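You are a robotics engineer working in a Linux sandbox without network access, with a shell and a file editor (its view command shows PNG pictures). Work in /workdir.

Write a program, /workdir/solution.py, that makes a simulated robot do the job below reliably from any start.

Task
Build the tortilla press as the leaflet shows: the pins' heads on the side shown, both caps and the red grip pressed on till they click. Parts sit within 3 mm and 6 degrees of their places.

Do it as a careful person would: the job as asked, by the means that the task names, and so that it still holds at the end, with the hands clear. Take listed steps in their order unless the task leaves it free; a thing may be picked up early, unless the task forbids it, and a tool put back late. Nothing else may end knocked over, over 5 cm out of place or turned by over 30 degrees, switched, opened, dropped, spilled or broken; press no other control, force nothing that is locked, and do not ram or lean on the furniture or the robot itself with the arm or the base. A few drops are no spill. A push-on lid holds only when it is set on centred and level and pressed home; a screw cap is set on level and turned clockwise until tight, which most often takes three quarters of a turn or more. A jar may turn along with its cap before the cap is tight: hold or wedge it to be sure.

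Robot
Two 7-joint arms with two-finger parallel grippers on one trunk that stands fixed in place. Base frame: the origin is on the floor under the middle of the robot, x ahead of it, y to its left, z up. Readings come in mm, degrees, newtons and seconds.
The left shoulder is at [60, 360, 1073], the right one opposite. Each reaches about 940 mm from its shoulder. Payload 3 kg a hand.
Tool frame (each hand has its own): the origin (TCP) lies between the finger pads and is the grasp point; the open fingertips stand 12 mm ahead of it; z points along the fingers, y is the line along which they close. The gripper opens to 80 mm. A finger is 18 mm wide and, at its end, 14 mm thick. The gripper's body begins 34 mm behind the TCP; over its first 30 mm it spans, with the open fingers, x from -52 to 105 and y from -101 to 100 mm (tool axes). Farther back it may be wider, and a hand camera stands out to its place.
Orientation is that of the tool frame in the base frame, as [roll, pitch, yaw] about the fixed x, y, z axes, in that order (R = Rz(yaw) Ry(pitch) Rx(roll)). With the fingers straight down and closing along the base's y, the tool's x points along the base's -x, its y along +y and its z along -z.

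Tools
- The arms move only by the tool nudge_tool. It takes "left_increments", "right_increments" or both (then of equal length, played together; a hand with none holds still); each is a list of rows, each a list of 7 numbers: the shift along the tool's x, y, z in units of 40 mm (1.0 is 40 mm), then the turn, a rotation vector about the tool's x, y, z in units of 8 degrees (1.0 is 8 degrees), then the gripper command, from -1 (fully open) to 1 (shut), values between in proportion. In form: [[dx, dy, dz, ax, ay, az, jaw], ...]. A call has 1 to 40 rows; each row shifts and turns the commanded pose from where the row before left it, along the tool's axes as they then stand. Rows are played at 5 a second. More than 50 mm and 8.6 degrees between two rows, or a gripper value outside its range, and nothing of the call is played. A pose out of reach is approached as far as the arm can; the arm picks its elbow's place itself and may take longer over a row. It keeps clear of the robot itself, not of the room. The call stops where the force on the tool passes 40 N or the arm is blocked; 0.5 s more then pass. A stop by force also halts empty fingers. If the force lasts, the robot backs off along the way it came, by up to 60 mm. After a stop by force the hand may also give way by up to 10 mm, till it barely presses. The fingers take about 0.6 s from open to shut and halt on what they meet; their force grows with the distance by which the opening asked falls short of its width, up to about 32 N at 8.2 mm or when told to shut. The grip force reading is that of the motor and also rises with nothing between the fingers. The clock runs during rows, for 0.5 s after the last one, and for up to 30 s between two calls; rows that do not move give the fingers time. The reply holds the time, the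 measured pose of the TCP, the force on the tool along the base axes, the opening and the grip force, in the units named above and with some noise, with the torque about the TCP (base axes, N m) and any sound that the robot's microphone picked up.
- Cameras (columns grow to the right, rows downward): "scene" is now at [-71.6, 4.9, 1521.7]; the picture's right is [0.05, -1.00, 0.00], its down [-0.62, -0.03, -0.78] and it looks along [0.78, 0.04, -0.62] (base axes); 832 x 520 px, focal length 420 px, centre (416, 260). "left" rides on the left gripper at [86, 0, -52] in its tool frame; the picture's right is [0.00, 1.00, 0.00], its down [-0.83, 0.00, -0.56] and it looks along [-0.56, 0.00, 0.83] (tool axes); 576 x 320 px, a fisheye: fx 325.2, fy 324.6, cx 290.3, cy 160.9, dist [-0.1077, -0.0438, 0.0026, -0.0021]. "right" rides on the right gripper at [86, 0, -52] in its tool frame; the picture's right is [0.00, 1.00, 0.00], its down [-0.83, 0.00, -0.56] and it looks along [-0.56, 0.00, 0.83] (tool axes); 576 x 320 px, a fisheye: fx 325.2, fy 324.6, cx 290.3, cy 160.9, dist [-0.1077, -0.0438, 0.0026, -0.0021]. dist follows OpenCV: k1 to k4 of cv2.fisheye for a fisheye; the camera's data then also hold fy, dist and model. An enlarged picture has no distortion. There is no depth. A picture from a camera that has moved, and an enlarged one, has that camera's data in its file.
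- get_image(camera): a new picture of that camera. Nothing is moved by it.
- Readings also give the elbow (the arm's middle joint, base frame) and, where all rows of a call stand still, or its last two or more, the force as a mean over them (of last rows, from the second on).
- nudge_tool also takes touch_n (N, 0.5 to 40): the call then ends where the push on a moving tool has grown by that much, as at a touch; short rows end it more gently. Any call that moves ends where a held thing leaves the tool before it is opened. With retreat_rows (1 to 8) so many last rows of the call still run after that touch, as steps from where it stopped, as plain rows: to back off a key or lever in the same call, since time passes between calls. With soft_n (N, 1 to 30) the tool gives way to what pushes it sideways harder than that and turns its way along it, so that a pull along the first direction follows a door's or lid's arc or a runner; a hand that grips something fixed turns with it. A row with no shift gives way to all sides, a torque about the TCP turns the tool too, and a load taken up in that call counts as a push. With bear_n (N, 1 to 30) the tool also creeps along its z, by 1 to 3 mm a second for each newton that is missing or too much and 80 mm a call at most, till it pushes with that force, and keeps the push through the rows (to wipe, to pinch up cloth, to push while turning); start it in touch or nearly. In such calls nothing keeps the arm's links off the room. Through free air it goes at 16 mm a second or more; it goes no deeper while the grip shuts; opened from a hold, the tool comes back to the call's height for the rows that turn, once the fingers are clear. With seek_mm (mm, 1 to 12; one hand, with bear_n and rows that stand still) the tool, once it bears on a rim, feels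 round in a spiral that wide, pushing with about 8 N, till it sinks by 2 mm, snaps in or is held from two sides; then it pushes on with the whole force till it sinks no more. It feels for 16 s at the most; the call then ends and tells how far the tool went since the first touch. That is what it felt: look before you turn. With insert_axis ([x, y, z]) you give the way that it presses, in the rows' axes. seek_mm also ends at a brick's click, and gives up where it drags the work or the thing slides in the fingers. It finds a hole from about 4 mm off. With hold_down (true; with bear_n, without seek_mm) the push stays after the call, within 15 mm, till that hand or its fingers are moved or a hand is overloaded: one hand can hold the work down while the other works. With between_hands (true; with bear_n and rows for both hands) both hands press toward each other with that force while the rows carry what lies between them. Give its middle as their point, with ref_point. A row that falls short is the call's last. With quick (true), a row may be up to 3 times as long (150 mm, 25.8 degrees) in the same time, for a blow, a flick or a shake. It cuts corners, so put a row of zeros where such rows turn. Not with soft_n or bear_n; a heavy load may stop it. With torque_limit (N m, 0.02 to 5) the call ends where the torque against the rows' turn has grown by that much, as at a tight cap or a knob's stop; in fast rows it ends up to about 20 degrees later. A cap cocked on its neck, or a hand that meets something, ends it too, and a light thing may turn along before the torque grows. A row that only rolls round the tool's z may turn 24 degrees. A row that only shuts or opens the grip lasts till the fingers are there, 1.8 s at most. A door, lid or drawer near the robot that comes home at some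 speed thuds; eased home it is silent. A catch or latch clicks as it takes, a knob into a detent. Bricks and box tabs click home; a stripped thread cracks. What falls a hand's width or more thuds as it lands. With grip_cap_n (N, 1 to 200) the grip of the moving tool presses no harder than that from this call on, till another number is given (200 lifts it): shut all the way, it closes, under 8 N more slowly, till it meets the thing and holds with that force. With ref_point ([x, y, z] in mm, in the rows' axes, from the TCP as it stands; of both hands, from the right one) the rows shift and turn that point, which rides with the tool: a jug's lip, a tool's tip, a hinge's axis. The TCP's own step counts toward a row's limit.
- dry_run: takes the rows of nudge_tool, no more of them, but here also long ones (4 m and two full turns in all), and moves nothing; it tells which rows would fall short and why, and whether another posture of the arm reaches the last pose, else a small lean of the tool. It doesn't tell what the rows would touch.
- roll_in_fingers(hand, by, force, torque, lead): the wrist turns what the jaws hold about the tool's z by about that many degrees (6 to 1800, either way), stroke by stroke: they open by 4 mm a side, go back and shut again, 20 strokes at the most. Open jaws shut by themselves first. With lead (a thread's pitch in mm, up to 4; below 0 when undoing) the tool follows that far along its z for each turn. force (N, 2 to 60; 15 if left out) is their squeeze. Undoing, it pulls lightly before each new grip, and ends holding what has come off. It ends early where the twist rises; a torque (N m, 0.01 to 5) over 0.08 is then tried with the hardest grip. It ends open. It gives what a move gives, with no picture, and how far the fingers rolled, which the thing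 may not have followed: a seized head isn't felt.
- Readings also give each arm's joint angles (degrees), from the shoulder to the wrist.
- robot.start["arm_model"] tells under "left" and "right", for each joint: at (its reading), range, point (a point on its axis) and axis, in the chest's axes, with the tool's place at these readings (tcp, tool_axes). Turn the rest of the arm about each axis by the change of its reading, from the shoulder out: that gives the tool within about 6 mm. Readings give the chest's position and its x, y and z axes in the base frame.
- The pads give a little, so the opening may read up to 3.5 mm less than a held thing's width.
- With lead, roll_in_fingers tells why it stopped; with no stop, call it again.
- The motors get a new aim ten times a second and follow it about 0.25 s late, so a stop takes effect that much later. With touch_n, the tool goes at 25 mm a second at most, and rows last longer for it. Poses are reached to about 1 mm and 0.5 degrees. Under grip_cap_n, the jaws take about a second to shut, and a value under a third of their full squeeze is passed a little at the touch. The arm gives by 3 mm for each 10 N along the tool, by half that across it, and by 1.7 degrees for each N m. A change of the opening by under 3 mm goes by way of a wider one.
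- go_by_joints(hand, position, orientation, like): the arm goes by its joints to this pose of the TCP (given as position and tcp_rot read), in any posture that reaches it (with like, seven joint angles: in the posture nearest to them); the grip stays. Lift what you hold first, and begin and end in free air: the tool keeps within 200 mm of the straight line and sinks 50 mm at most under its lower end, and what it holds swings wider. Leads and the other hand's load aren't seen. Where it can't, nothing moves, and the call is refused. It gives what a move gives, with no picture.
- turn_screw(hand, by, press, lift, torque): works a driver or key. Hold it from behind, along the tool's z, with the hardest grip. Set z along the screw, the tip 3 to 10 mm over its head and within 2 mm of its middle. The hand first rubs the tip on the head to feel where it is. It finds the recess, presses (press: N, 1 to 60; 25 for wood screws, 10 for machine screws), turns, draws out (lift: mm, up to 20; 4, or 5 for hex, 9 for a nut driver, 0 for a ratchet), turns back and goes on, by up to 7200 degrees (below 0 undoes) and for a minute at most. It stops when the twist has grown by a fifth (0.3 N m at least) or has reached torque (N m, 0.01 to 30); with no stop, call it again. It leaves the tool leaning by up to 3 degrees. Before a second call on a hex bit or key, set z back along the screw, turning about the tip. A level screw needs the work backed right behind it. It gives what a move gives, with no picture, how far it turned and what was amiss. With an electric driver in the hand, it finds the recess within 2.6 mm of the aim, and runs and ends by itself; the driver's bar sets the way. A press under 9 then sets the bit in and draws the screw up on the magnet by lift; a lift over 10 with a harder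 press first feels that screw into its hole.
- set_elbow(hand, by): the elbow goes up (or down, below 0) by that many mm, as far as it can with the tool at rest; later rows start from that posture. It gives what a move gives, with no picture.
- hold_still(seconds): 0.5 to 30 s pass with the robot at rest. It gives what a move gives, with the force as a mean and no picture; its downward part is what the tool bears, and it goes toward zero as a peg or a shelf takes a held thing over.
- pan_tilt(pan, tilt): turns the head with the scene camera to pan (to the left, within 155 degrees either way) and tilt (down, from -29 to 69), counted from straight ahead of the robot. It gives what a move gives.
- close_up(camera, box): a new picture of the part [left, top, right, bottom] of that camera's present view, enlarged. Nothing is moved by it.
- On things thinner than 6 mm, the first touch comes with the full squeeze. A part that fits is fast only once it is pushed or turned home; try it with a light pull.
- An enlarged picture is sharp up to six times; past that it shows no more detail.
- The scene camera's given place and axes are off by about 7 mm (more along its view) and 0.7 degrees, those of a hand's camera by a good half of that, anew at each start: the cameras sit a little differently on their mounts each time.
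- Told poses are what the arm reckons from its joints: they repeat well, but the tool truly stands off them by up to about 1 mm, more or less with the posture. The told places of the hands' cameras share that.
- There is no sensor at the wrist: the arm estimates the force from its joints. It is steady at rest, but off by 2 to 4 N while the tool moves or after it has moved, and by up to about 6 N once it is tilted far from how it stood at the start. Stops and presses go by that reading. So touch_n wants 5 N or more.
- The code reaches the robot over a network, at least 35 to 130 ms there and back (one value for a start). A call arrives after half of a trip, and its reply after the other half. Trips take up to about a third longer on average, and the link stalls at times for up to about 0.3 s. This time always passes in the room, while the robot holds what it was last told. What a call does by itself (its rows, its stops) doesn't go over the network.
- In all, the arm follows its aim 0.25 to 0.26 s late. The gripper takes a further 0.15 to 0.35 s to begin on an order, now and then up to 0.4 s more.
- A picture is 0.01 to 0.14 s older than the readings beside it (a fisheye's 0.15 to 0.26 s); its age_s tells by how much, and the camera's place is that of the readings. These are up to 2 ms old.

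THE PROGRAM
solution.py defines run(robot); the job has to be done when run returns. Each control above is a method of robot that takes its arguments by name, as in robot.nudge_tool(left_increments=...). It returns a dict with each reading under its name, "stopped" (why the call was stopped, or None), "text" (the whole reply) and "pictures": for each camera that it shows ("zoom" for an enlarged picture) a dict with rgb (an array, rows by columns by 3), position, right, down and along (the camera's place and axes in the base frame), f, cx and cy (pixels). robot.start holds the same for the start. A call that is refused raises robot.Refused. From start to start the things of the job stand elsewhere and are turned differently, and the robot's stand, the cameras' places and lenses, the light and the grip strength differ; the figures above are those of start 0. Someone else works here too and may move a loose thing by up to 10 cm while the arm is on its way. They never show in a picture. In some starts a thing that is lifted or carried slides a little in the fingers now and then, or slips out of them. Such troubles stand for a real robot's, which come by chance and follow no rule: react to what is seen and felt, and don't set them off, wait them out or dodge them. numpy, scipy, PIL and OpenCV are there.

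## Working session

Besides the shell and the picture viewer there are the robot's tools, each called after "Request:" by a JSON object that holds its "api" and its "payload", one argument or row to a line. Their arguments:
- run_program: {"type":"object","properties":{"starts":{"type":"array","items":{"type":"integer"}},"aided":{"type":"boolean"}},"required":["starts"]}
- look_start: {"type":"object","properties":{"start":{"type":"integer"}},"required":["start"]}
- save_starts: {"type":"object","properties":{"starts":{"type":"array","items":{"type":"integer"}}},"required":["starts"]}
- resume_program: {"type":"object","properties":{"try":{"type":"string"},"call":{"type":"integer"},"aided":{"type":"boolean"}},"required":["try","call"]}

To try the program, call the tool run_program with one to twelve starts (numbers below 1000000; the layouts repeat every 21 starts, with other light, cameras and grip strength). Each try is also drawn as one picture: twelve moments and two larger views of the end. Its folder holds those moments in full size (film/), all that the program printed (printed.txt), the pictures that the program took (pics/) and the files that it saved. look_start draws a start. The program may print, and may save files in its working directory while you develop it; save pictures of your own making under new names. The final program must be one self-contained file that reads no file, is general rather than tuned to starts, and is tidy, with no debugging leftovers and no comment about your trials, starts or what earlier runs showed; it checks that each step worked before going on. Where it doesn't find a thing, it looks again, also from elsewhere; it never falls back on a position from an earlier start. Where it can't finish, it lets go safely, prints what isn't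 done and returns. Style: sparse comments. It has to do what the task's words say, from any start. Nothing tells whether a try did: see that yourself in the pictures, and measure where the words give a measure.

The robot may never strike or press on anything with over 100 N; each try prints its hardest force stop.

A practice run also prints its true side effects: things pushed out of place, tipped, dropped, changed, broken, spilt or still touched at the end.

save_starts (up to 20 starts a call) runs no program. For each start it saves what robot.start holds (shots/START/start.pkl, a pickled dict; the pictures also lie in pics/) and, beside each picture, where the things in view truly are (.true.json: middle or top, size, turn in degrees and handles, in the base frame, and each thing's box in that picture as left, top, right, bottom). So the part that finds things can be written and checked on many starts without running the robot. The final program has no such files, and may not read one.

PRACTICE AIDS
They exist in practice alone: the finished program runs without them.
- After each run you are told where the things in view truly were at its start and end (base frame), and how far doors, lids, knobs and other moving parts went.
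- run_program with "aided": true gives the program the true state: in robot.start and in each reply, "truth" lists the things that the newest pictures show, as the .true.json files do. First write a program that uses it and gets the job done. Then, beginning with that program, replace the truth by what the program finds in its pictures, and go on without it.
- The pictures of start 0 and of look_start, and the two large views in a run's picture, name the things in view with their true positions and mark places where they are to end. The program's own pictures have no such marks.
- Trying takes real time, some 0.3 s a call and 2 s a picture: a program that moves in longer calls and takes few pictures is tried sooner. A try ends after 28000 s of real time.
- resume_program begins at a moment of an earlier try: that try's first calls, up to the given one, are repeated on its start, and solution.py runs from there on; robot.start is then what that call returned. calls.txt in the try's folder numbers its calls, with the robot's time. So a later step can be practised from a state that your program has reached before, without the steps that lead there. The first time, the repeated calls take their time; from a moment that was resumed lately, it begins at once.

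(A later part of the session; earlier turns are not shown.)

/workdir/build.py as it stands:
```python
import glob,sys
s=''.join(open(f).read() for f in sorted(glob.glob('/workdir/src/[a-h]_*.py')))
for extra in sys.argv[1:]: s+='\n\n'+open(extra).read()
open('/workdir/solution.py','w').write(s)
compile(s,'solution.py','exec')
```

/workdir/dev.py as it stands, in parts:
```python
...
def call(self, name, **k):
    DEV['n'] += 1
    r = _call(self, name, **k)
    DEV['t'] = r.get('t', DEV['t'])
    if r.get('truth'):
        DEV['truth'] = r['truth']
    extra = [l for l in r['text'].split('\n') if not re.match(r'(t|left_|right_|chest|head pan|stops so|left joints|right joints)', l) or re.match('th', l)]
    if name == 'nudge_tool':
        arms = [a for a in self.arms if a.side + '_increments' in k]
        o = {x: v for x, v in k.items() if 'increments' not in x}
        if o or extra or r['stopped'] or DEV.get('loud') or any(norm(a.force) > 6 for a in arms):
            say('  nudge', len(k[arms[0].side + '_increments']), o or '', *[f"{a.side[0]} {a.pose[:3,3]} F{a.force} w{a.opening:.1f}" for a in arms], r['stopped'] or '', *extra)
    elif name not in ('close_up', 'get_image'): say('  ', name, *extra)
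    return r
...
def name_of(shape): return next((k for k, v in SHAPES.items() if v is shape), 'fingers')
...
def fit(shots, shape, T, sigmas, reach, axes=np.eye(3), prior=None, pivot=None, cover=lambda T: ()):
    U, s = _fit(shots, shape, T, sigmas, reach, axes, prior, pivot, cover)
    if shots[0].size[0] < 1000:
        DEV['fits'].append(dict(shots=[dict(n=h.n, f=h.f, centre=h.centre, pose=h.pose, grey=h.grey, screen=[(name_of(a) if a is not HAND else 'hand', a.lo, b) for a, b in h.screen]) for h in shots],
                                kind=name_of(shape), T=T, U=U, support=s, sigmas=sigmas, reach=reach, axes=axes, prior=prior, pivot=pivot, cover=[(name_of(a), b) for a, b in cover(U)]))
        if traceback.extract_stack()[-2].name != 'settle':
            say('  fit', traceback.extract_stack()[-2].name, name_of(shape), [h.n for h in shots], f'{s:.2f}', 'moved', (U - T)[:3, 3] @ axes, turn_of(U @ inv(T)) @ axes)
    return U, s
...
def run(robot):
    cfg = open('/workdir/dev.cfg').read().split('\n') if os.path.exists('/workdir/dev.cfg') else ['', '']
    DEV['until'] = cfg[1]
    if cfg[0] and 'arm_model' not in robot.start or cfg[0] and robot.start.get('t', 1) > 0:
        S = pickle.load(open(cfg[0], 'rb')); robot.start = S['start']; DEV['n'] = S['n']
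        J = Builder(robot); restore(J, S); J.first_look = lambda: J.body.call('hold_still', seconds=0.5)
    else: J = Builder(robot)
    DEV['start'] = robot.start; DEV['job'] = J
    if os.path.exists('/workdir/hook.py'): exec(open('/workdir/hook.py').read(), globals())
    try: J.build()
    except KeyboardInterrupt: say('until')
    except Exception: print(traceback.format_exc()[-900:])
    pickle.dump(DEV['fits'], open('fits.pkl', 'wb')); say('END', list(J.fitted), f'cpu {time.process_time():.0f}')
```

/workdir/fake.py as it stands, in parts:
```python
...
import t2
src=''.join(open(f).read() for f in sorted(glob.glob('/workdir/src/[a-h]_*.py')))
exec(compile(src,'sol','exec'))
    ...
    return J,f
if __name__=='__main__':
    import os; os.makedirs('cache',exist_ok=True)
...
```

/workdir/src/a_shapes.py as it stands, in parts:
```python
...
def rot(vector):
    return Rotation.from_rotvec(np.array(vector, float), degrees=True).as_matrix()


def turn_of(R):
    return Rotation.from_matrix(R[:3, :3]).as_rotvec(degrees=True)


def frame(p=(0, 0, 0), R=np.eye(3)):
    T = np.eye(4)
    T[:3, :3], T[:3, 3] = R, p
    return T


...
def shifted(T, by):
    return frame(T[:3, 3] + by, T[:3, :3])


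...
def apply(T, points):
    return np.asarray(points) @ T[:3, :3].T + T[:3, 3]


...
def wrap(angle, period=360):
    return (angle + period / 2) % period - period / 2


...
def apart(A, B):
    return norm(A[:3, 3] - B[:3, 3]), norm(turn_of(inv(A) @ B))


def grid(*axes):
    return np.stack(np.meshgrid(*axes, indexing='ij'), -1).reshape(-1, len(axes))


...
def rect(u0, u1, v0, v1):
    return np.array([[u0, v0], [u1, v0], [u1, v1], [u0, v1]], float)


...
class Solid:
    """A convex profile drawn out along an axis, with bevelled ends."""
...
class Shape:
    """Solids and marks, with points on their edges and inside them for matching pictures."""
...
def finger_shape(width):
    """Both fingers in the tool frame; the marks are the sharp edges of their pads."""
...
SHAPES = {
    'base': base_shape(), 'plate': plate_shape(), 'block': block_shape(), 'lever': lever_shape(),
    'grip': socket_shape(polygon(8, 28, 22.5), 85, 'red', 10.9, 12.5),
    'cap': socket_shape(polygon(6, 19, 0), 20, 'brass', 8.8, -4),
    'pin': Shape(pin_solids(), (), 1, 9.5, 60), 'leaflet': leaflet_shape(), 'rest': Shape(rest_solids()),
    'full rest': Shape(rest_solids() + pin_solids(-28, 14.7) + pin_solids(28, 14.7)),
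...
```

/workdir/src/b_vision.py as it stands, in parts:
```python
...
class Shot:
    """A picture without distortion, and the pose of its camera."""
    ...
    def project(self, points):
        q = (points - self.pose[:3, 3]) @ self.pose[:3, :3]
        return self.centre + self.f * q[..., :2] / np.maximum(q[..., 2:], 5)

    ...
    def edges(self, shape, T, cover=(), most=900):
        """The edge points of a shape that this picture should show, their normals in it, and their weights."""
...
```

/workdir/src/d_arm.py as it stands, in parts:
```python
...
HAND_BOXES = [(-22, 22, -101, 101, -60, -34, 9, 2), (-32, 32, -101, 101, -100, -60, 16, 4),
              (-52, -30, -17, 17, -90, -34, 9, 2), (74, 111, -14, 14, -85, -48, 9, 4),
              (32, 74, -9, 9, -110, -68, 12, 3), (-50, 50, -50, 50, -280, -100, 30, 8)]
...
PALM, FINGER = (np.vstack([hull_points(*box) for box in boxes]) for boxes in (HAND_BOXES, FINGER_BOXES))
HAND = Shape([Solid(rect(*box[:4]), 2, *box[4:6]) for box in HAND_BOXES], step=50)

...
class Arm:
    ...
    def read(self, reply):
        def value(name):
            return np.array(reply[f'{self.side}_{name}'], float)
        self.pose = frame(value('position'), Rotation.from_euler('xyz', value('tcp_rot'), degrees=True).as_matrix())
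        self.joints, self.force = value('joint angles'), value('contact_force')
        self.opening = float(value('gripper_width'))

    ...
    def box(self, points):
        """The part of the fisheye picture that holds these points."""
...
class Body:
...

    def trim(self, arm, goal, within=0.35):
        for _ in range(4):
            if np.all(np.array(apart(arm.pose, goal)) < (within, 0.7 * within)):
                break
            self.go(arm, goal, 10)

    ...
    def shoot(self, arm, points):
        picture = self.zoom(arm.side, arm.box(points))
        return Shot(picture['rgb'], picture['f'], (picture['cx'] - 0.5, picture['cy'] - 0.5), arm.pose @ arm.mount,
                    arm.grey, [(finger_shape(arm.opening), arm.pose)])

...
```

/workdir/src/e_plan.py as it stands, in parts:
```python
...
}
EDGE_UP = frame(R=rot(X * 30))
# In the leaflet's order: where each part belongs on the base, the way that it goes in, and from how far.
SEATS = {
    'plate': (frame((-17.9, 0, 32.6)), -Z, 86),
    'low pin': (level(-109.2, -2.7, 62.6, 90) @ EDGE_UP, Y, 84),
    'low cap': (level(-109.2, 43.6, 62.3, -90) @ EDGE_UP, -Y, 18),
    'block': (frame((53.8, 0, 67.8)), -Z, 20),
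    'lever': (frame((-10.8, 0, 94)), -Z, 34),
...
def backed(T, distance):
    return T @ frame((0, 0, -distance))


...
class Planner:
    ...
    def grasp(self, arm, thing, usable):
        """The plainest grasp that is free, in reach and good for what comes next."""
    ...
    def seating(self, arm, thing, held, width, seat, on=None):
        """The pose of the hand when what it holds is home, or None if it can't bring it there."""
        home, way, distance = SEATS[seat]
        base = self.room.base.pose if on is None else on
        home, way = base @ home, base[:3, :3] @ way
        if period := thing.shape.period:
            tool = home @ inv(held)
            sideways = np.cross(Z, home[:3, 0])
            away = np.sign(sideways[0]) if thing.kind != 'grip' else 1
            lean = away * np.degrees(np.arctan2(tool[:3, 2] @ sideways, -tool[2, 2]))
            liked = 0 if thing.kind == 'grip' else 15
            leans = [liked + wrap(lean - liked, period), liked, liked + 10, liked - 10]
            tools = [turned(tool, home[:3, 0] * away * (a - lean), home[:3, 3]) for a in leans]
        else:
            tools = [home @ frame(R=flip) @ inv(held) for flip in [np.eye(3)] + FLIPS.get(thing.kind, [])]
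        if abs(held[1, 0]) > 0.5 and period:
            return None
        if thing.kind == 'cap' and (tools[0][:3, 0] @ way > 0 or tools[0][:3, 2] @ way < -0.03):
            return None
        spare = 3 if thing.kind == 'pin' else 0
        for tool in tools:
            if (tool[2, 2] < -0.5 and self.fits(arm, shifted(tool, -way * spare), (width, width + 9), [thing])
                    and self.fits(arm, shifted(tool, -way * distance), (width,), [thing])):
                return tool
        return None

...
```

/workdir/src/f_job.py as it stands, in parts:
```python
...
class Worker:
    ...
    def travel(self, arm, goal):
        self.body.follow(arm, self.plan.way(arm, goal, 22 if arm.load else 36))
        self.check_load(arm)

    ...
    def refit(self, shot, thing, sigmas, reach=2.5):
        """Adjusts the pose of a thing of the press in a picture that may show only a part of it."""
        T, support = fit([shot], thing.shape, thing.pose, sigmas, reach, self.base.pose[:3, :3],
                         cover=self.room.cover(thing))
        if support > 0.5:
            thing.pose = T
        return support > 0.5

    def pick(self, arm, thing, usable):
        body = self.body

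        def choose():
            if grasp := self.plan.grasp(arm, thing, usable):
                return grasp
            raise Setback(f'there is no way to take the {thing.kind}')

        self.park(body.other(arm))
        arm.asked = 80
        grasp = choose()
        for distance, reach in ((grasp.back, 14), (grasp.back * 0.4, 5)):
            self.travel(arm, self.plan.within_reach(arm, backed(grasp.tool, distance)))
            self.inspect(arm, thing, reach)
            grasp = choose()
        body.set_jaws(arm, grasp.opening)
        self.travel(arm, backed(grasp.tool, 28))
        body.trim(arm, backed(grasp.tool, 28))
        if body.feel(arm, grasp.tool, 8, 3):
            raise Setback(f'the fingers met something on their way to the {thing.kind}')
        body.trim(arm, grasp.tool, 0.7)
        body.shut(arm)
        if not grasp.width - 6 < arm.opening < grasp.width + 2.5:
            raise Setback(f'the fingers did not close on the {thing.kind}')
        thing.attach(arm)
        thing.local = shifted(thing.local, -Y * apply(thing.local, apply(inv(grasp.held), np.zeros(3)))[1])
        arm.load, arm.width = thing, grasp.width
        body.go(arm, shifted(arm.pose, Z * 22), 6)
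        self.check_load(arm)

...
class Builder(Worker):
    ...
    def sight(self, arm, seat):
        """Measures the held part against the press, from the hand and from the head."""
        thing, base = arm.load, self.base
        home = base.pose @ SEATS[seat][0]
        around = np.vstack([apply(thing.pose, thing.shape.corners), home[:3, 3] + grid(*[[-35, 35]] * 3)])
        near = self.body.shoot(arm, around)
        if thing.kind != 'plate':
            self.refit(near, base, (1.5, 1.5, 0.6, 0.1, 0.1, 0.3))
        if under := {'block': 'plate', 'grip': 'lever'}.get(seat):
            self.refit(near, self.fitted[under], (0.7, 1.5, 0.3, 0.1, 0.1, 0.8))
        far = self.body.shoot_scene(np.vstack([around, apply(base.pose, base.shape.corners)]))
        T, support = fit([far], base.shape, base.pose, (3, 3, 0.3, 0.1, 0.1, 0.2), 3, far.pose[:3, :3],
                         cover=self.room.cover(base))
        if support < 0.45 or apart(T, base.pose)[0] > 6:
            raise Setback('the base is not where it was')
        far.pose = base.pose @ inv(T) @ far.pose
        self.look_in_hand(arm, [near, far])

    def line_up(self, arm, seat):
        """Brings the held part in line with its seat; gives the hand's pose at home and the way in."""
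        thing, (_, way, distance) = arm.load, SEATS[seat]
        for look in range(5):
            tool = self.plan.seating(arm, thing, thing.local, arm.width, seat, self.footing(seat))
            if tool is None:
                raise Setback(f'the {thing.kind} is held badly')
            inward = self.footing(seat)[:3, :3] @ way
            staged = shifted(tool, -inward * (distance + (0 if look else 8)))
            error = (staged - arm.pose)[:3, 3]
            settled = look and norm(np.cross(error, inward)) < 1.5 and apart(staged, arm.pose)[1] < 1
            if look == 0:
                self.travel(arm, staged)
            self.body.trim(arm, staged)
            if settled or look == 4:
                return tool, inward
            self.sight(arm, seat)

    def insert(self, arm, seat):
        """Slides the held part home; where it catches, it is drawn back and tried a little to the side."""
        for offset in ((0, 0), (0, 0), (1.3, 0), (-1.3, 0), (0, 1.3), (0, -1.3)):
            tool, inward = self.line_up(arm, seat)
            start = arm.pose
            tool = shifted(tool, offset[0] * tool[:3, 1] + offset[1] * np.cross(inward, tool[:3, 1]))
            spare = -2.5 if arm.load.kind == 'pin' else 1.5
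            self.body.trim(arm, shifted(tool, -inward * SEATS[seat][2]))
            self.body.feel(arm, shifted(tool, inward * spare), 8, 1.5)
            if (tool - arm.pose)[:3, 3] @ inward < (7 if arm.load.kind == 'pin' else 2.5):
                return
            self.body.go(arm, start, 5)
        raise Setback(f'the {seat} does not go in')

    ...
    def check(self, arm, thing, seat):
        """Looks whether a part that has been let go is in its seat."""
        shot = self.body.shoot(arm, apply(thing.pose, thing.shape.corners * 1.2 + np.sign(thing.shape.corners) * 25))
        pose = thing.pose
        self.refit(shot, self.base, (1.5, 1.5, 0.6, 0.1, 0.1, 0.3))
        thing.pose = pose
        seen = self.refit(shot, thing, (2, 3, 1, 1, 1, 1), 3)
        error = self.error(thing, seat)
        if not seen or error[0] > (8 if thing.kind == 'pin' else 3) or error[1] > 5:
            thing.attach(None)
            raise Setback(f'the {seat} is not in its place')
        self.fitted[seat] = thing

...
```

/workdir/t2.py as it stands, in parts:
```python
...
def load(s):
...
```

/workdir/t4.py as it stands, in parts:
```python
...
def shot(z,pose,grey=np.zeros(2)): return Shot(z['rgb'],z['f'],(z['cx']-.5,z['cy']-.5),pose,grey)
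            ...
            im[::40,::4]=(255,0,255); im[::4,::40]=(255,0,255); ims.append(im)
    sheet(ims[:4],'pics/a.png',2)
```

```bash
cd /workdir; cut -c1-220 runs/011_start10/printed.txt | head -90; wc -l src/*
```

```text
[0 0s] first_look
[2 4s]    pan_tilt
[3 4s]   fit calibrate fingers [3] 0.97 moved [-0.4  0.4  0.3] [ 0.1  0.1 -0.3]
[4 4s]   fit calibrate fingers [4] 0.96 moved [ 0.4  0.3 -0.6] [ 0.3  0.  -0.1]
[8 4s] locate_base left 25 3
[9 11s] inspect left base 25 3
[10 11s]   match base 0.78 [-9.9 -9.3  0.5] [-0.  -0.  -0.2]
[10 11s]    -> [757.9  12.7 915.5] -0.9 err [-2.2  0.7  0.5] yaw 0 tilt 0
[10 11s]    top 915.5 front 500.0 right -460.0
[10 11s]     leaflet [785.4 364.  915.7] 1 err [ 3.7  4.7 -0.4] yaw 1 tilt 0
[10 11s]     base [757.9  12.7 915.5] -1 err [-2.2  0.7  0.5] yaw 0 tilt 0
[10 11s]     plate [637.4 261.3 916. ] 12 err [-4.6 -0.7  1. ] yaw 1 tilt 0
[10 11s]     block [589.1 559.1 931. ] 11 err [-5.9 -0.9  1. ] yaw 1 tilt 0
[10 11s]     lever [ 736.9 -132.7  926.1] -1 err [-1.1  0.3  0.1] yaw 0 tilt 90
[10 11s]     grip [ 586.2 -200.4  928.3] 13 err [ 0.2 -1.4 -0.7] yaw 0 tilt 90
[10 11s]     rest [ 753.1 -302.4  916. ] 52 err [-2.6  1.6  1.4] yaw 0 tilt 0
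[10 11s]     cap [ 560.  -321.9  924.9] -76 err [-1.  -0.9  0.9] yaw 1 tilt 90
[10 11s]     cap [ 620.9 -255.7  925.2] -123 err [-1.1 -0.7  1.2] yaw 1 tilt 90
[10 11s]     pin [ 775.1 -318.9  930.2] 54 err [-3.1  0.8  0.2] yaw 2 tilt 90
[10 11s]     pin [ 730.3 -284.4  930.8] 54 err [-3.9  1.3  0.8] yaw 2 tilt 90
[10 11s] STEP plate cpu 7
[10 11s] locate_base left
[11 16s] inspect left base 12 0.7
[12 16s]   match base 0.78 [ 1.  -0.2 -0.6] [ 0.1  0.3 -0.2]
[12 16s]    -> [758.9  12.5 914.9] -1.1 err [-0.9  0.4 -0.1] yaw -0 tilt 0
[12 16s] pick left plate
[13 19s] inspect left plate 14
[14 19s]   match plate 0.90 [ 3.7  0.3 -0.6] [-0.   0.5  0. ]
[14 19s]    -> [641.1 261.6 915.4] 11.8 err [-0.7 -0.3  0.4] yaw 1 tilt 0
[15 22s] inspect left plate 5
[16 22s]   match plate 0.93 [ 0.2 -0.3  0.4] [-0.   0.1 -0. ]
[16 22s]    -> [641.2 261.3 915.8] 11.8 err [-0.5 -0.6  0.8] yaw 1 tilt 0
[23 32s]   nudge 12 {'touch_n': 8} l [648.  262.6 948.8] F[-0.3 -0.8  0. ] w47.9 
[25 35s]   nudge 1 {'grip_cap_n': 12} l [648.3 262.6 950.2] F[ 0.5 -1.2 -1.6] w31.9 
[26 36s]   nudge 3 {'grip_cap_n': 200} l [648.3 262.6 950.2] F[-0.2 -0.6 -0.6] w31.9 
[27 38s]   nudge 7  l [647.8 262.4 971.9] F[ 0.7 -0.9 -6.6] w31.9 
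[27 38s]    holds plate w 31.9 [ 7.2 -0.1 34.4] joints [  5.1  14.5   4.6 114.8  -1.6  50.8  22.3]
[27 38s] insert left plate
[28 45s]   nudge 33  l [ 750.5   13.1 1075.9] F[ 0.  -0.6 -6.1] w31.9 
[29 46s]   nudge 2  l [ 748.4   12.8 1076. ] F[ 0.  -1.5 -6.8] w31.9 
[30 47s]   nudge 2  l [ 749.2   11.6 1075.8] F[-0.3 -1.3 -6.7] w31.9 
[31 48s]   nudge 2  l [ 748.8   13.  1076. ] F[ 0.1 -0.8 -6.3] w31.9 
[32 49s]   nudge 2  l [ 748.7   12.8 1075.8] F[ 0.2 -0.2 -6.6] w31.9 
[32 49s] sight left plate
[34 49s]   fit sight base [34] 0.72 moved [-0.3  0.5  0. ] [-0.  -0.1 -0.2]
[34 49s]   fit look_in_hand plate [33, 34] 0.83 moved [-0.4  0.2 -0.3] [-0.2 -0.  -0.2]
[34 49s]    in base [ 0.4  0.7 94.2] r[ 0.6 -0.  -0.1] err [-0.8  0.1  0.7] yaw -0 tilt 1 | base err [-0.9  0.4 -0.1] yaw -0 tilt 0
[35 50s]   nudge 2  l [ 748.3   12.5 1068.1] F[-0.1 -1.  -6.3] w31.9 
[36 51s]   nudge 2  l [ 748.2   12.3 1067.7] F[ 0.1 -1.  -6. ] w31.9 
[39 54s]   nudge 2  l [ 748.6   12.2 1068. ] F[-0.5 -1.3 -6.2] w31.9 
[40 55s]   nudge 2  l [ 748.4   12.9 1067.6] F[-0.2 -1.1 -6.6] w31.9 
[41 56s]   nudge 2  l [ 748.4   12.7 1068. ] F[-0.5 -0.8 -6.2] w31.9 
[42 57s]   nudge 2  l [ 747.9   12.2 1068.1] F[-0.1 -0.2 -6.4] w31.9 
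[43 66s]   nudge 40 {'touch_n': 8} l [ 747.9   11.4 1007.5] F[-0.8 -0.2 -4.9] w31.9 
[44 70s]   nudge 21 {'touch_n': 8} l [748.1  11.6 982.6] F[ 0.1 -1.4 -5.3] w31.9 stopped in row 21 (left hand): the force on the tool changed by as much as was asked; the commanded pose now lies on the row's line, as far
[44 70s] let_go left base 130
[46 76s] check left plate plate
[47 76s]   fit refit base [47] 0.87 moved [0.4 0.2 0. ] [0.  0.  0.2]
[47 76s]   fit refit plate [47] 0.93 moved [-0.6  0.3 -0.2] [-0.1 -0.  -0.4]
[47 76s]    error [1.4 0.7] [-0.8 -0.8  0.8] err [-1.   0.1  0.4] yaw 0 tilt 0 | base err [-0.5  0.6 -0.1] yaw 0 tilt 0
[47 76s] STEP low pin cpu 8
[47 76s] slide_base 0 59.28535503174723
[48 79s] inspect left base 10
[49 79s]   match base 0.85 [ 0.6  0.2 -0.2] [-0.1  0.3 -0.2]
[49 79s]    -> [760.   12.9 914.7] -1.1 err [ 0.4  0.9 -0.3] yaw -0 tilt 0
[51 84s]   nudge 12 {'touch_n': 8} l [652.   15.7 980.2] F[-0.1  0.1 -0.2] w80.1 
[52 86s]   nudge 1 {'grip_cap_n': 12} l [651.5  15.  980.2] F[ 0.3  0.  -0.8] w66.1 
[53 87s]   nudge 3 {'grip_cap_n': 200} l [651.5  15.  980.2] F[ 0.3  0.2 -0.7] w66.1 
[54 91s]   nudge 18  l [526.1  59.  979.9] F[10.  -3.8 -0.2] w66.4 
[54 91s] let_go left
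[56 95s] locate_base left 25
[57 98s] inspect left base 25 0.7
[58 98s]   match base 0.82 [ 5.4 -4.1  0.7] [ 0.1  0.3 -2.3]
[58 98s]    -> [641.   53.9 915.4] -2.8 err [ 0.2 -0.1  0.4] yaw 0 tilt 0
[58 98s] pick right pin
[60 106s] inspect right pin 14
[61 106s]   match pin 0.78 [ 2.9 -2.   0. ] [-1.3 -2.3 -1.9]
[61 106s]    -> [ 778.  -320.9  930.2] 51.9 err [-0.2 -1.2  0.2] yaw -0 tilt 90
[62 108s] inspect right pin 5
[63 108s]   match pin 0.85 [0.1 0.2 0.3] [ 0.1 -0.1  0. ]
[63 108s]    -> [ 778.1 -320.8  930.5] 51.9 err [-0.1 -1.   0.5] yaw -0 tilt 90
[70 118s]   nudge 12 {'touch_n': 8} r [ 751.1 -354.5  936.7] F[ 1.3 -0.7  1.6] w33.3 
[72 120s]   nudge 1 {'grip_cap_n': 12} r [ 751.5 -354.5  935.4] F[1.6 0.3 1.6] w21.6 
[73 121s]   nudge 3 {'grip_cap_n': 200} r [ 751.5 -354.5  935.4] F[ 1.4 -0.2  1.8] w21.0 
[74 123s]    holds pin w 21.0 [-41.    0.1  13.8] joints [  3.   28.2  -5.   98.2  16.4  47.6 -63.4]
[74 123s] insert right low pin
[79 135s] sight right low pin
[80 135s]   fit refit base [80] 0.86 moved [0.4 2.3 0.7] [-0.  -0.1  0.3]
[81 135s]   fit sight base [81] 0.83 moved [ 2.5  2.2 -0.2] [ 0.2 -0.2 -0.3]
[81 135s]   fit look_in_hand pin [80, 81] 0.75 moved [-0.1 -0.4 -0.1] [ 0.2 -0.5  0.5]
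  294 src/a_shapes.py
  206 src/b_vision.py
  154 src/c_room.py
  226 src/d_arm.py
  270 src/e_plan.py
  391 src/f_job.py
 1541 total
```

View /workdir/runs/011_start10/film.png

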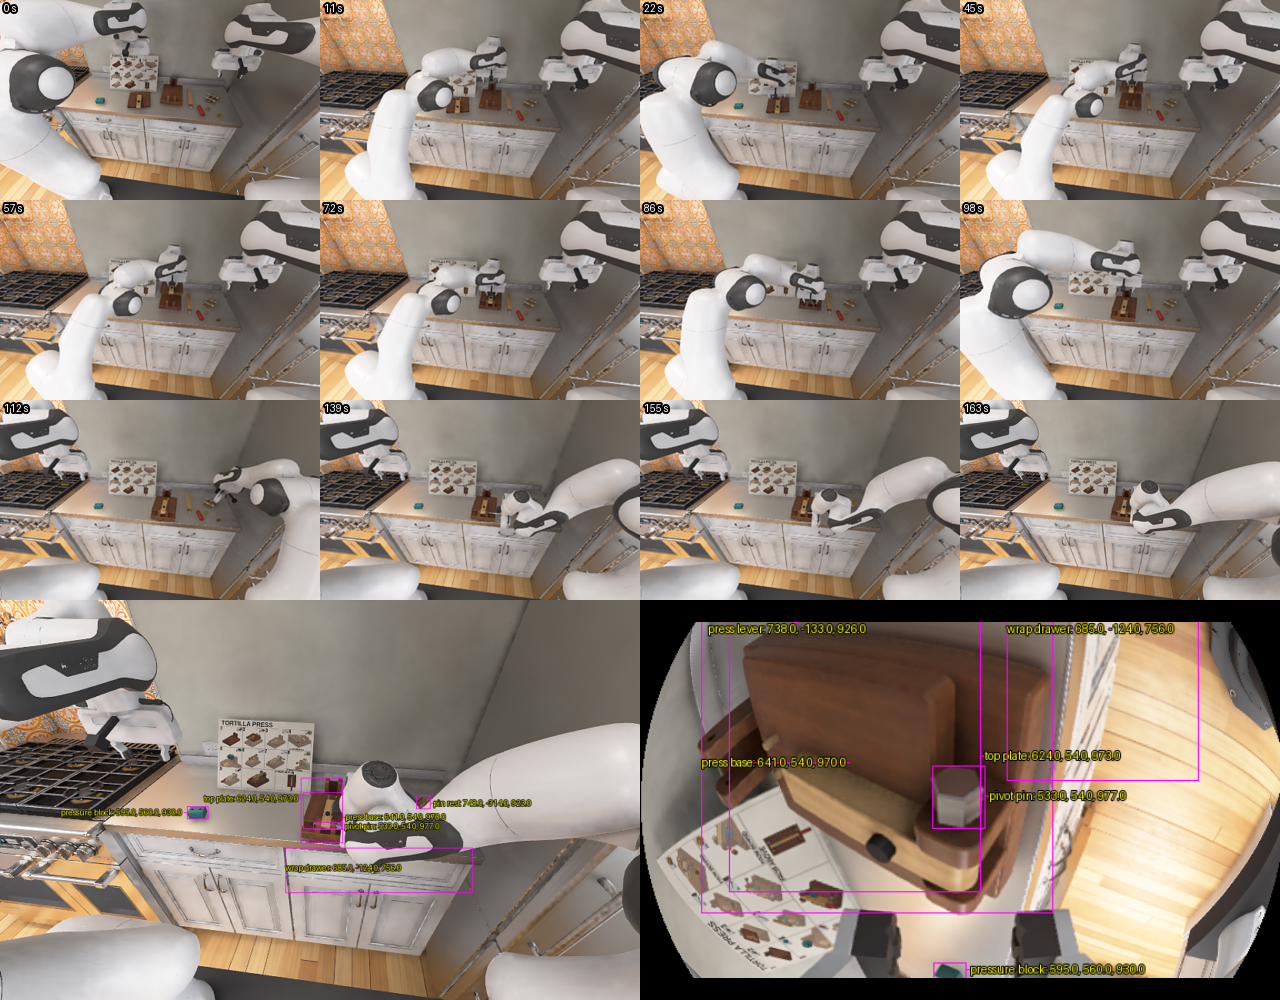

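```bash
cd /workdir; cat > vf.py <<'E'
import sys,pickle,glob
exec(''.join(open(f).read() for f in sorted(glob.glob('/workdir/src/[a-h]_*.py'))))
np.set_printoptions(precision=2, suppress=True, linewidth=200)
def shp(n,lo=None): return HAND if n=='hand' else finger_shape(2*(-lo[1]-27)) if n=='fingers' else SHAPES[n]
def load_shot(run,d):
    p=glob.glob(f'{run}/pics/{d["n"]:03d}_zoom.png') or glob.glob(f'{run}/pics/{d["n"]-OFF:03d}_zoom.png')
    s=Shot(cv2.imread(p[0])[...,::-1].copy(),d['f'],d['centre'],d['pose'],d['grey'],[(shp(a,lo),b) for a,lo,b in d['screen']]); s.n=d['n']; return s
OFF=0
def draw(im,shot,shape,T,cover,col=None):
    p,n,w=shot.edges(shape,T,cover,500)
    if len(p):
        for q,a in zip(shot.project(apply(T,p)),w): cv2.circle(im,tuple(np.round(q*8).astype(int)),7,col or ((0,255,0) if a==1 else (0,160,255)),-1,cv2.LINE_AA,3)
def sheet(ims,name='pics/a.png',cols=3,h=520):
    ims=[cv2.resize(i,(int(i.shape[1]*h/i.shape[0]),h),interpolation=cv2.INTER_AREA) for i in ims]
    rows=[np.hstack(ims[k:k+cols]) for k in range(0,len(ims),cols)]; W=max(r.shape[1] for r in rows)
    cv2.imwrite(name,np.vstack([np.pad(r,((0,0),(0,W-r.shape[1]),(0,0))) for r in rows])[...,::-1])
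def fits(run): return pickle.load(open(f'{run}/fits.pkl','rb'))
if __name__=='__main__':
    run=glob.glob(f'runs/{sys.argv[1]}*')[0]; F=fits(run); ims=[]
    for n in map(int,sys.argv[2:]):
        best={}
        for f in F:
            for d in f['shots']:
                if d['n']==n and (f['kind'] not in best or f['support']>best[f['kind']][0]['support']): best[f['kind']]=f,d
        im=None
        for k,(f,d) in best.items():
            s=load_shot(run,d); im=s.rgb.copy() if im is None else im
            if k!='fingers': draw(im,s,SHAPES[k],f['U'],[(shp(a),b) for a,b in f['cover']])
        if im is None: im=cv2.imread(glob.glob(f'{run}/pics/{n:03d}_*.png')[0])[...,::-1].copy()
        cv2.putText(im,str(n),(5,25),0,.8,(255,255,0),2); ims.append(im)
    sheet(ims,cols=3 if len(ims)!=4 else 2,h=520 if len(ims)>2 else 700)
E
ls -la --time-style=full-iso runs/011_start10 runs/011_start10/pics | awk '{print $7,$9}' | sed -n '1,16p'; python3 vf.py 011 63 86 87 100 33 34
```

```text
 
 
17:35:56.313581606 .
17:33:01.813574246 ..
00:00:00.000000000 calls.txt
17:34:25.039015523 ck_low_pin_47.pkl
17:33:19.472148166 ck_plate_10.pkl
17:35:56.301581606 film
00:00:00.000000000 film.png
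17:35:45.634209819 fits.pkl
17:35:45.556355673 pics
17:35:45.634209819 printed.txt
17:33:01.819801040 solution.py
 
 
 Traceback (most recent call last):
  File "/workdir/vf.py", line 27, in <module>
    s=load_shot(run,d); im=s.rgb.copy() if im is None else im
  File "/workdir/vf.py", line 7, in load_shot
    s=Shot(cv2.imread(p[0])[...,::-1].copy(),d['f'],d['centre'],d['pose'],d['grey'],[(shp(a,lo),b) for a,lo,b in d['screen']]); s.n=d['n']; return s
                      ~^^^
IndexError: list index out of range
```

View /workdir/pics/a.png

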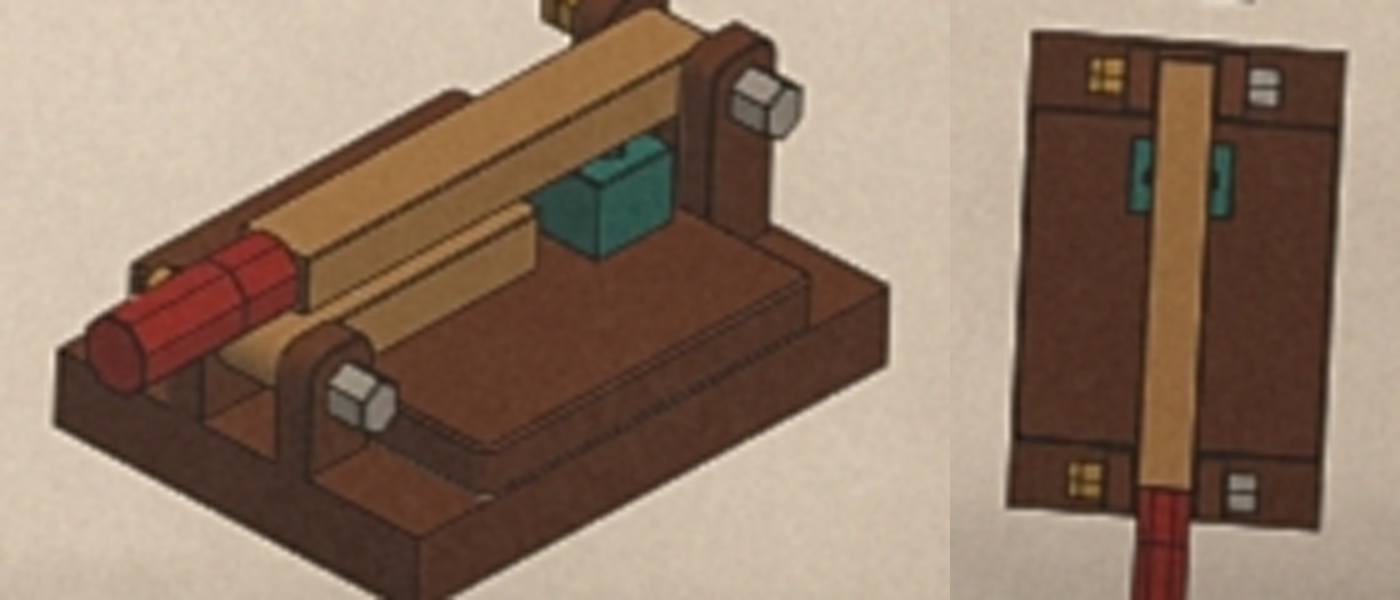

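```bash
cd /workdir; ls runs/011_start10/pics | grep png | tr '\n' ' '; grep -E "close|image" runs/011_start10/calls.txt | tr '\n' ';'
```

```text
000_left.png 000_right.png 000_scene.png 003_zoom.png 004_zoom.png 005_scene.png 006_zoom.png 007_zoom.png 008_zoom.png 011_zoom.png 014_zoom.png 016_zoom.png 019_zoom.png 039_zoom.png 040_zoom.png 057_zoom.png 060_zoom.png 072_zoom.png 076_zoom.png 078_zoom.png 098_zoom.png 099_zoom.png 105_zoom.png 106_zoom.png 122_zoom.png 3 4.1 s close_up;4 4.3 s close_up;5 4.4 s get_image;6 4.5 s close_up;7 4.7 s close_up;8 4.8 s close_up;10 11.0 s close_up;12 16.4 s close_up;14 19.4 s close_up;16 22.3 s close_up;33 49.0 s close_up;34 49.1 s close_up;47 75.9 s close_up;49 79.1 s close_up;58 98.2 s close_up;61 106.1 s close_up;63 108.2 s close_up;80 134.9 s close_up;81 134.9 s close_up;86 138.9 s close_up;87 139.0 s close_up;100 163.4 s close_up;
```

```bash
cd /workdir; python3 - <<'E'
s=open('vf.py').read()
s=s.replace('''    p=glob.glob(f'{run}/pics/{d["n"]:03d}_zoom.png') or glob.glob(f'{run}/pics/{d["n"]-OFF:03d}_zoom.png')
''','''    p=[picfile(run,d['n'])]
''').replace("OFF=0\n",'''def picfile(run,n):
    calls=[int(l.split()[0]) for l in open(run+'/calls.txt') if 'close_up' in l]; files=sorted(glob.glob(run+'/pics/*_zoom.png'),key=lambda f:int(f.split('/')[-1].split('_')[0]))
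    return dict(zip(calls[::-1],files[::-1]))[n]
''').replace("glob.glob(f'{run}/pics/{n:03d}_*.png')[0]","picfile(run,n)")
open('vf.py','w').write(s)
E
python3 vf.py 011 63 86 87 100 33 34
```

```text
(no output)
```

View /workdir/pics/a.png

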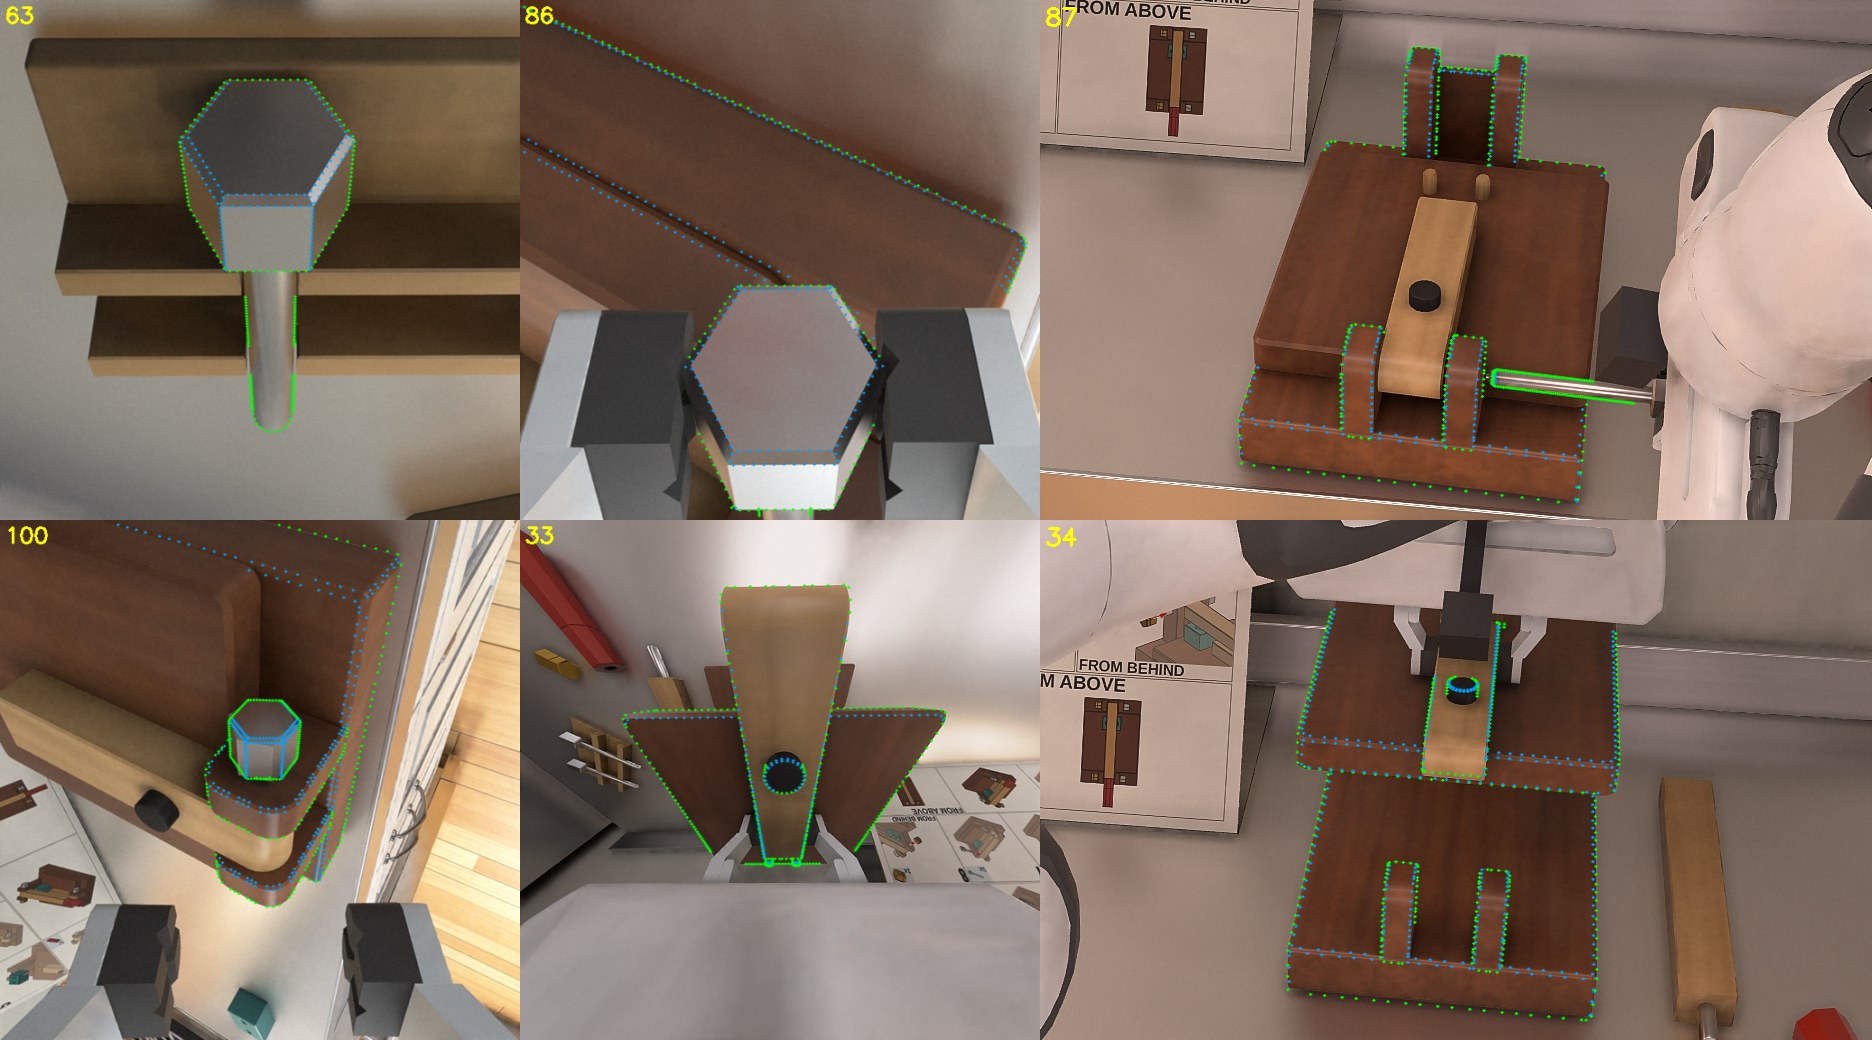

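```bash
cd /workdir; python3 - <<'E'
from vf import *
run='runs/011_start10'; F=fits(run); f=F[-1]; s=load_shot(run,f['shots'][0]); cov=lambda T:[(shp(a),b) for a,b in f['cover']]
ims=[]
for sig in ((2,3,1,1,1,1),(2,3,2,1.5,10,1.5),(3,3,3,3,10,3)):
  for reach in (1,3):
    U,sup=fit([s],SHAPES['pin'],f['T'],sig,reach,f['axes'],cover=cov); print(sig,reach,sup,(U-f['T'])[:3,3],turn_of(U@inv(f['T'])))
    im=s.rgb.copy(); im=cv2.resize(im,None,fx=4,fy=4,interpolation=cv2.INTER_CUBIC); b=Shot(im,s.f*4,s.centre*4+1.5,s.pose,s.grey); draw(im,b,SHAPES['pin'],U,cov(0)); ims.append(im[740:1220,930:1410])
sheet(ims,h=480)
E
```

```text
(2, 3, 1, 1, 1, 1) 1 0.48568937975784837 [ 1.14  0.89 -1.6 ] [ 1.32  0.25 -0.07]
(2, 3, 1, 1, 1, 1) 3 0.4519728193611935 [ 1.17  0.86 -1.61] [ 1.25  0.25 -0.09]
(2, 3, 2, 1.5, 10, 1.5) 1 0.9487146068441458 [ 0.83 -0.13 -1.4 ] [ 0.68 14.82  0.18]
(2, 3, 2, 1.5, 10, 1.5) 3 0.9486275646604341 [ 0.83 -0.14 -1.4 ] [ 0.68 14.82  0.18]
(3, 3, 3, 3, 10, 3) 1 0.9487015094428227 [ 0.86 -0.09 -1.47] [ 0.63 14.82  0.17]
(3, 3, 3, 3, 10, 3) 3 0.9488108024926021 [ 0.86 -0.09 -1.47] [ 0.63 14.82  0.17]
```

View /workdir/pics/a.png

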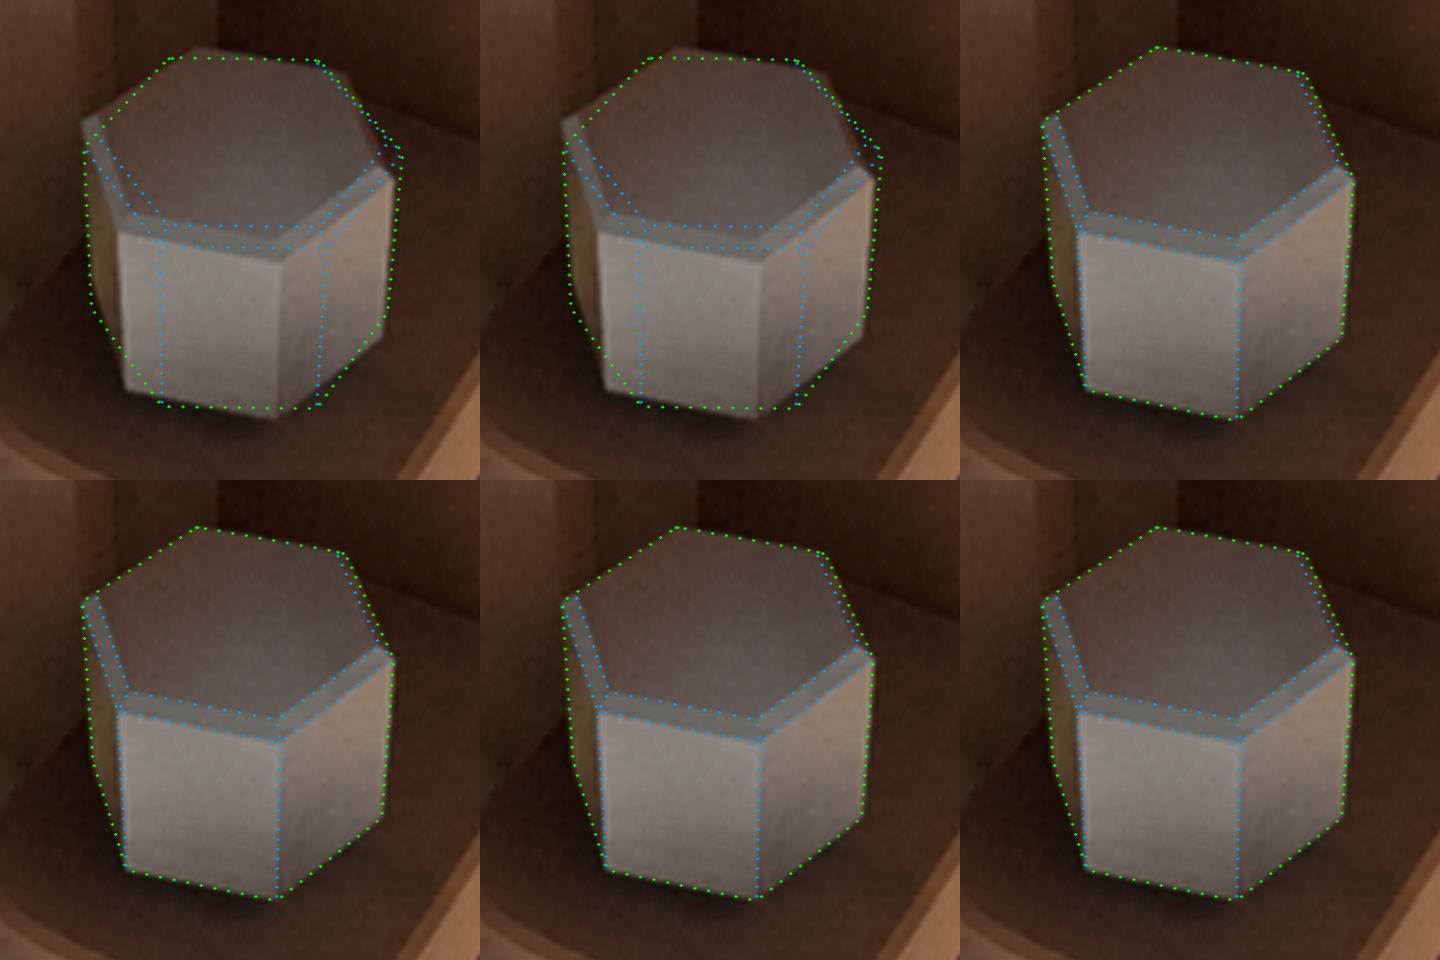

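```bash
cd /workdir; python3 - <<'E'
p='src/e_plan.py'; s=open(p).read()
s=s.replace("EDGE_UP = frame(R=rot(X * 30))\n","").replace(" @ EDGE_UP","")
s=s.replace("""            liked = 0 if thing.kind == 'grip' else 15
            leans = [liked + wrap(lean - liked, period), liked, liked + 10, liked - 10]
""","""            leans = (0, 10, -10) if thing.kind == 'grip' else (8, 16, 24, 32, 0)
""")
open(p,'w').write(s)
p='src/d_arm.py'; s=open(p).read()
s=s.replace("HAND = Shape([Solid(rect(*box[:4]), 2, *box[4:6]) for box in HAND_BOXES], step=50)","HAND, KNUCKLE = (Shape([Solid(rect(*box[:4]), 2, *box[4:6]) for box in HAND_BOXES[:n]], step=50) for n in (6, 1))")
s=s.replace("[(finger_shape(arm.opening), arm.pose)])","[(finger_shape(arm.opening), arm.pose), (KNUCKLE, arm.pose)])")
s=s.replace("""    def trim(self, arm, goal, within=0.35):
        for _ in range(4):""","""    def trim(self, arm, goal, within=0.6):
        for _ in range(3):""")
open(p,'w').write(s)
p='src/f_job.py'; s=open(p).read()
s=s.replace("grid(*[[-35, 35]] * 3)])","grid(*[[-60, 60]] * 3)])")
s=s.replace("""        seen = self.refit(shot, thing, (2, 3, 1, 1, 1, 1), 3)""","""        spin = 10 * abs(SEATS[seat][1]) if thing.shape.period else np.zeros(3)
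        seen = self.refit(shot, thing, (2, 3, 1.5, *(1.5 + spin)), 3)""")
s=s.replace("""            self.body.trim(arm, shifted(tool, -inward * SEATS[seat][2]))
""","""            if any(offset):
                self.body.trim(arm, shifted(tool, -inward * SEATS[seat][2]))
""")
s=s.replace("""                self.travel(arm, staged)
            self.body.trim(arm, staged)
""","""                self.travel(arm, staged)
            else:
                self.body.trim(arm, staged)
""")
s=s.replace("""        self.travel(arm, backed(grasp.tool, 28))
        body.trim(arm, backed(grasp.tool, 28))
""","""        if apart(arm.pose, backed(grasp.tool, 26))[0] > 8:
            self.travel(arm, backed(grasp.tool, 26))
        body.trim(arm, backed(grasp.tool, 26), 0.9)
""").replace("body.trim(arm, grasp.tool, 0.7)","body.trim(arm, grasp.tool, 0.9)")
open(p,'w').write(s)
p='dev.py'; s=open(p).read()
s=s.replace("(name_of(a) if a is not HAND else 'hand', a.lo, b)","('hand' if a is HAND else 'knuckle' if a is KNUCKLE else name_of(a), a.lo, b)")
s=s.replace("any(norm(a.force) > 6 for a in arms)","any(norm(a.force) > 8 for a in arms)").replace("r['stopped'] or '', *extra","(r['stopped'] or '')[:70], *extra").replace("print(traceback.format_exc()[-900:])","print(traceback.format_exc()[-500:])")
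open(p,'w').write(s)
p='vf.py'; s=open(p).read()
s=s.replace("HAND if n=='hand' else","HAND if n=='hand' else KNUCKLE if n=='knuckle' else")
open(p,'w').write(s)
E
printf '/workdir/runs/011_start10/ck_low_pin_47.pkl\n\n' > dev.cfg; python3 build.py dev.py
```

```text
(no output)
```

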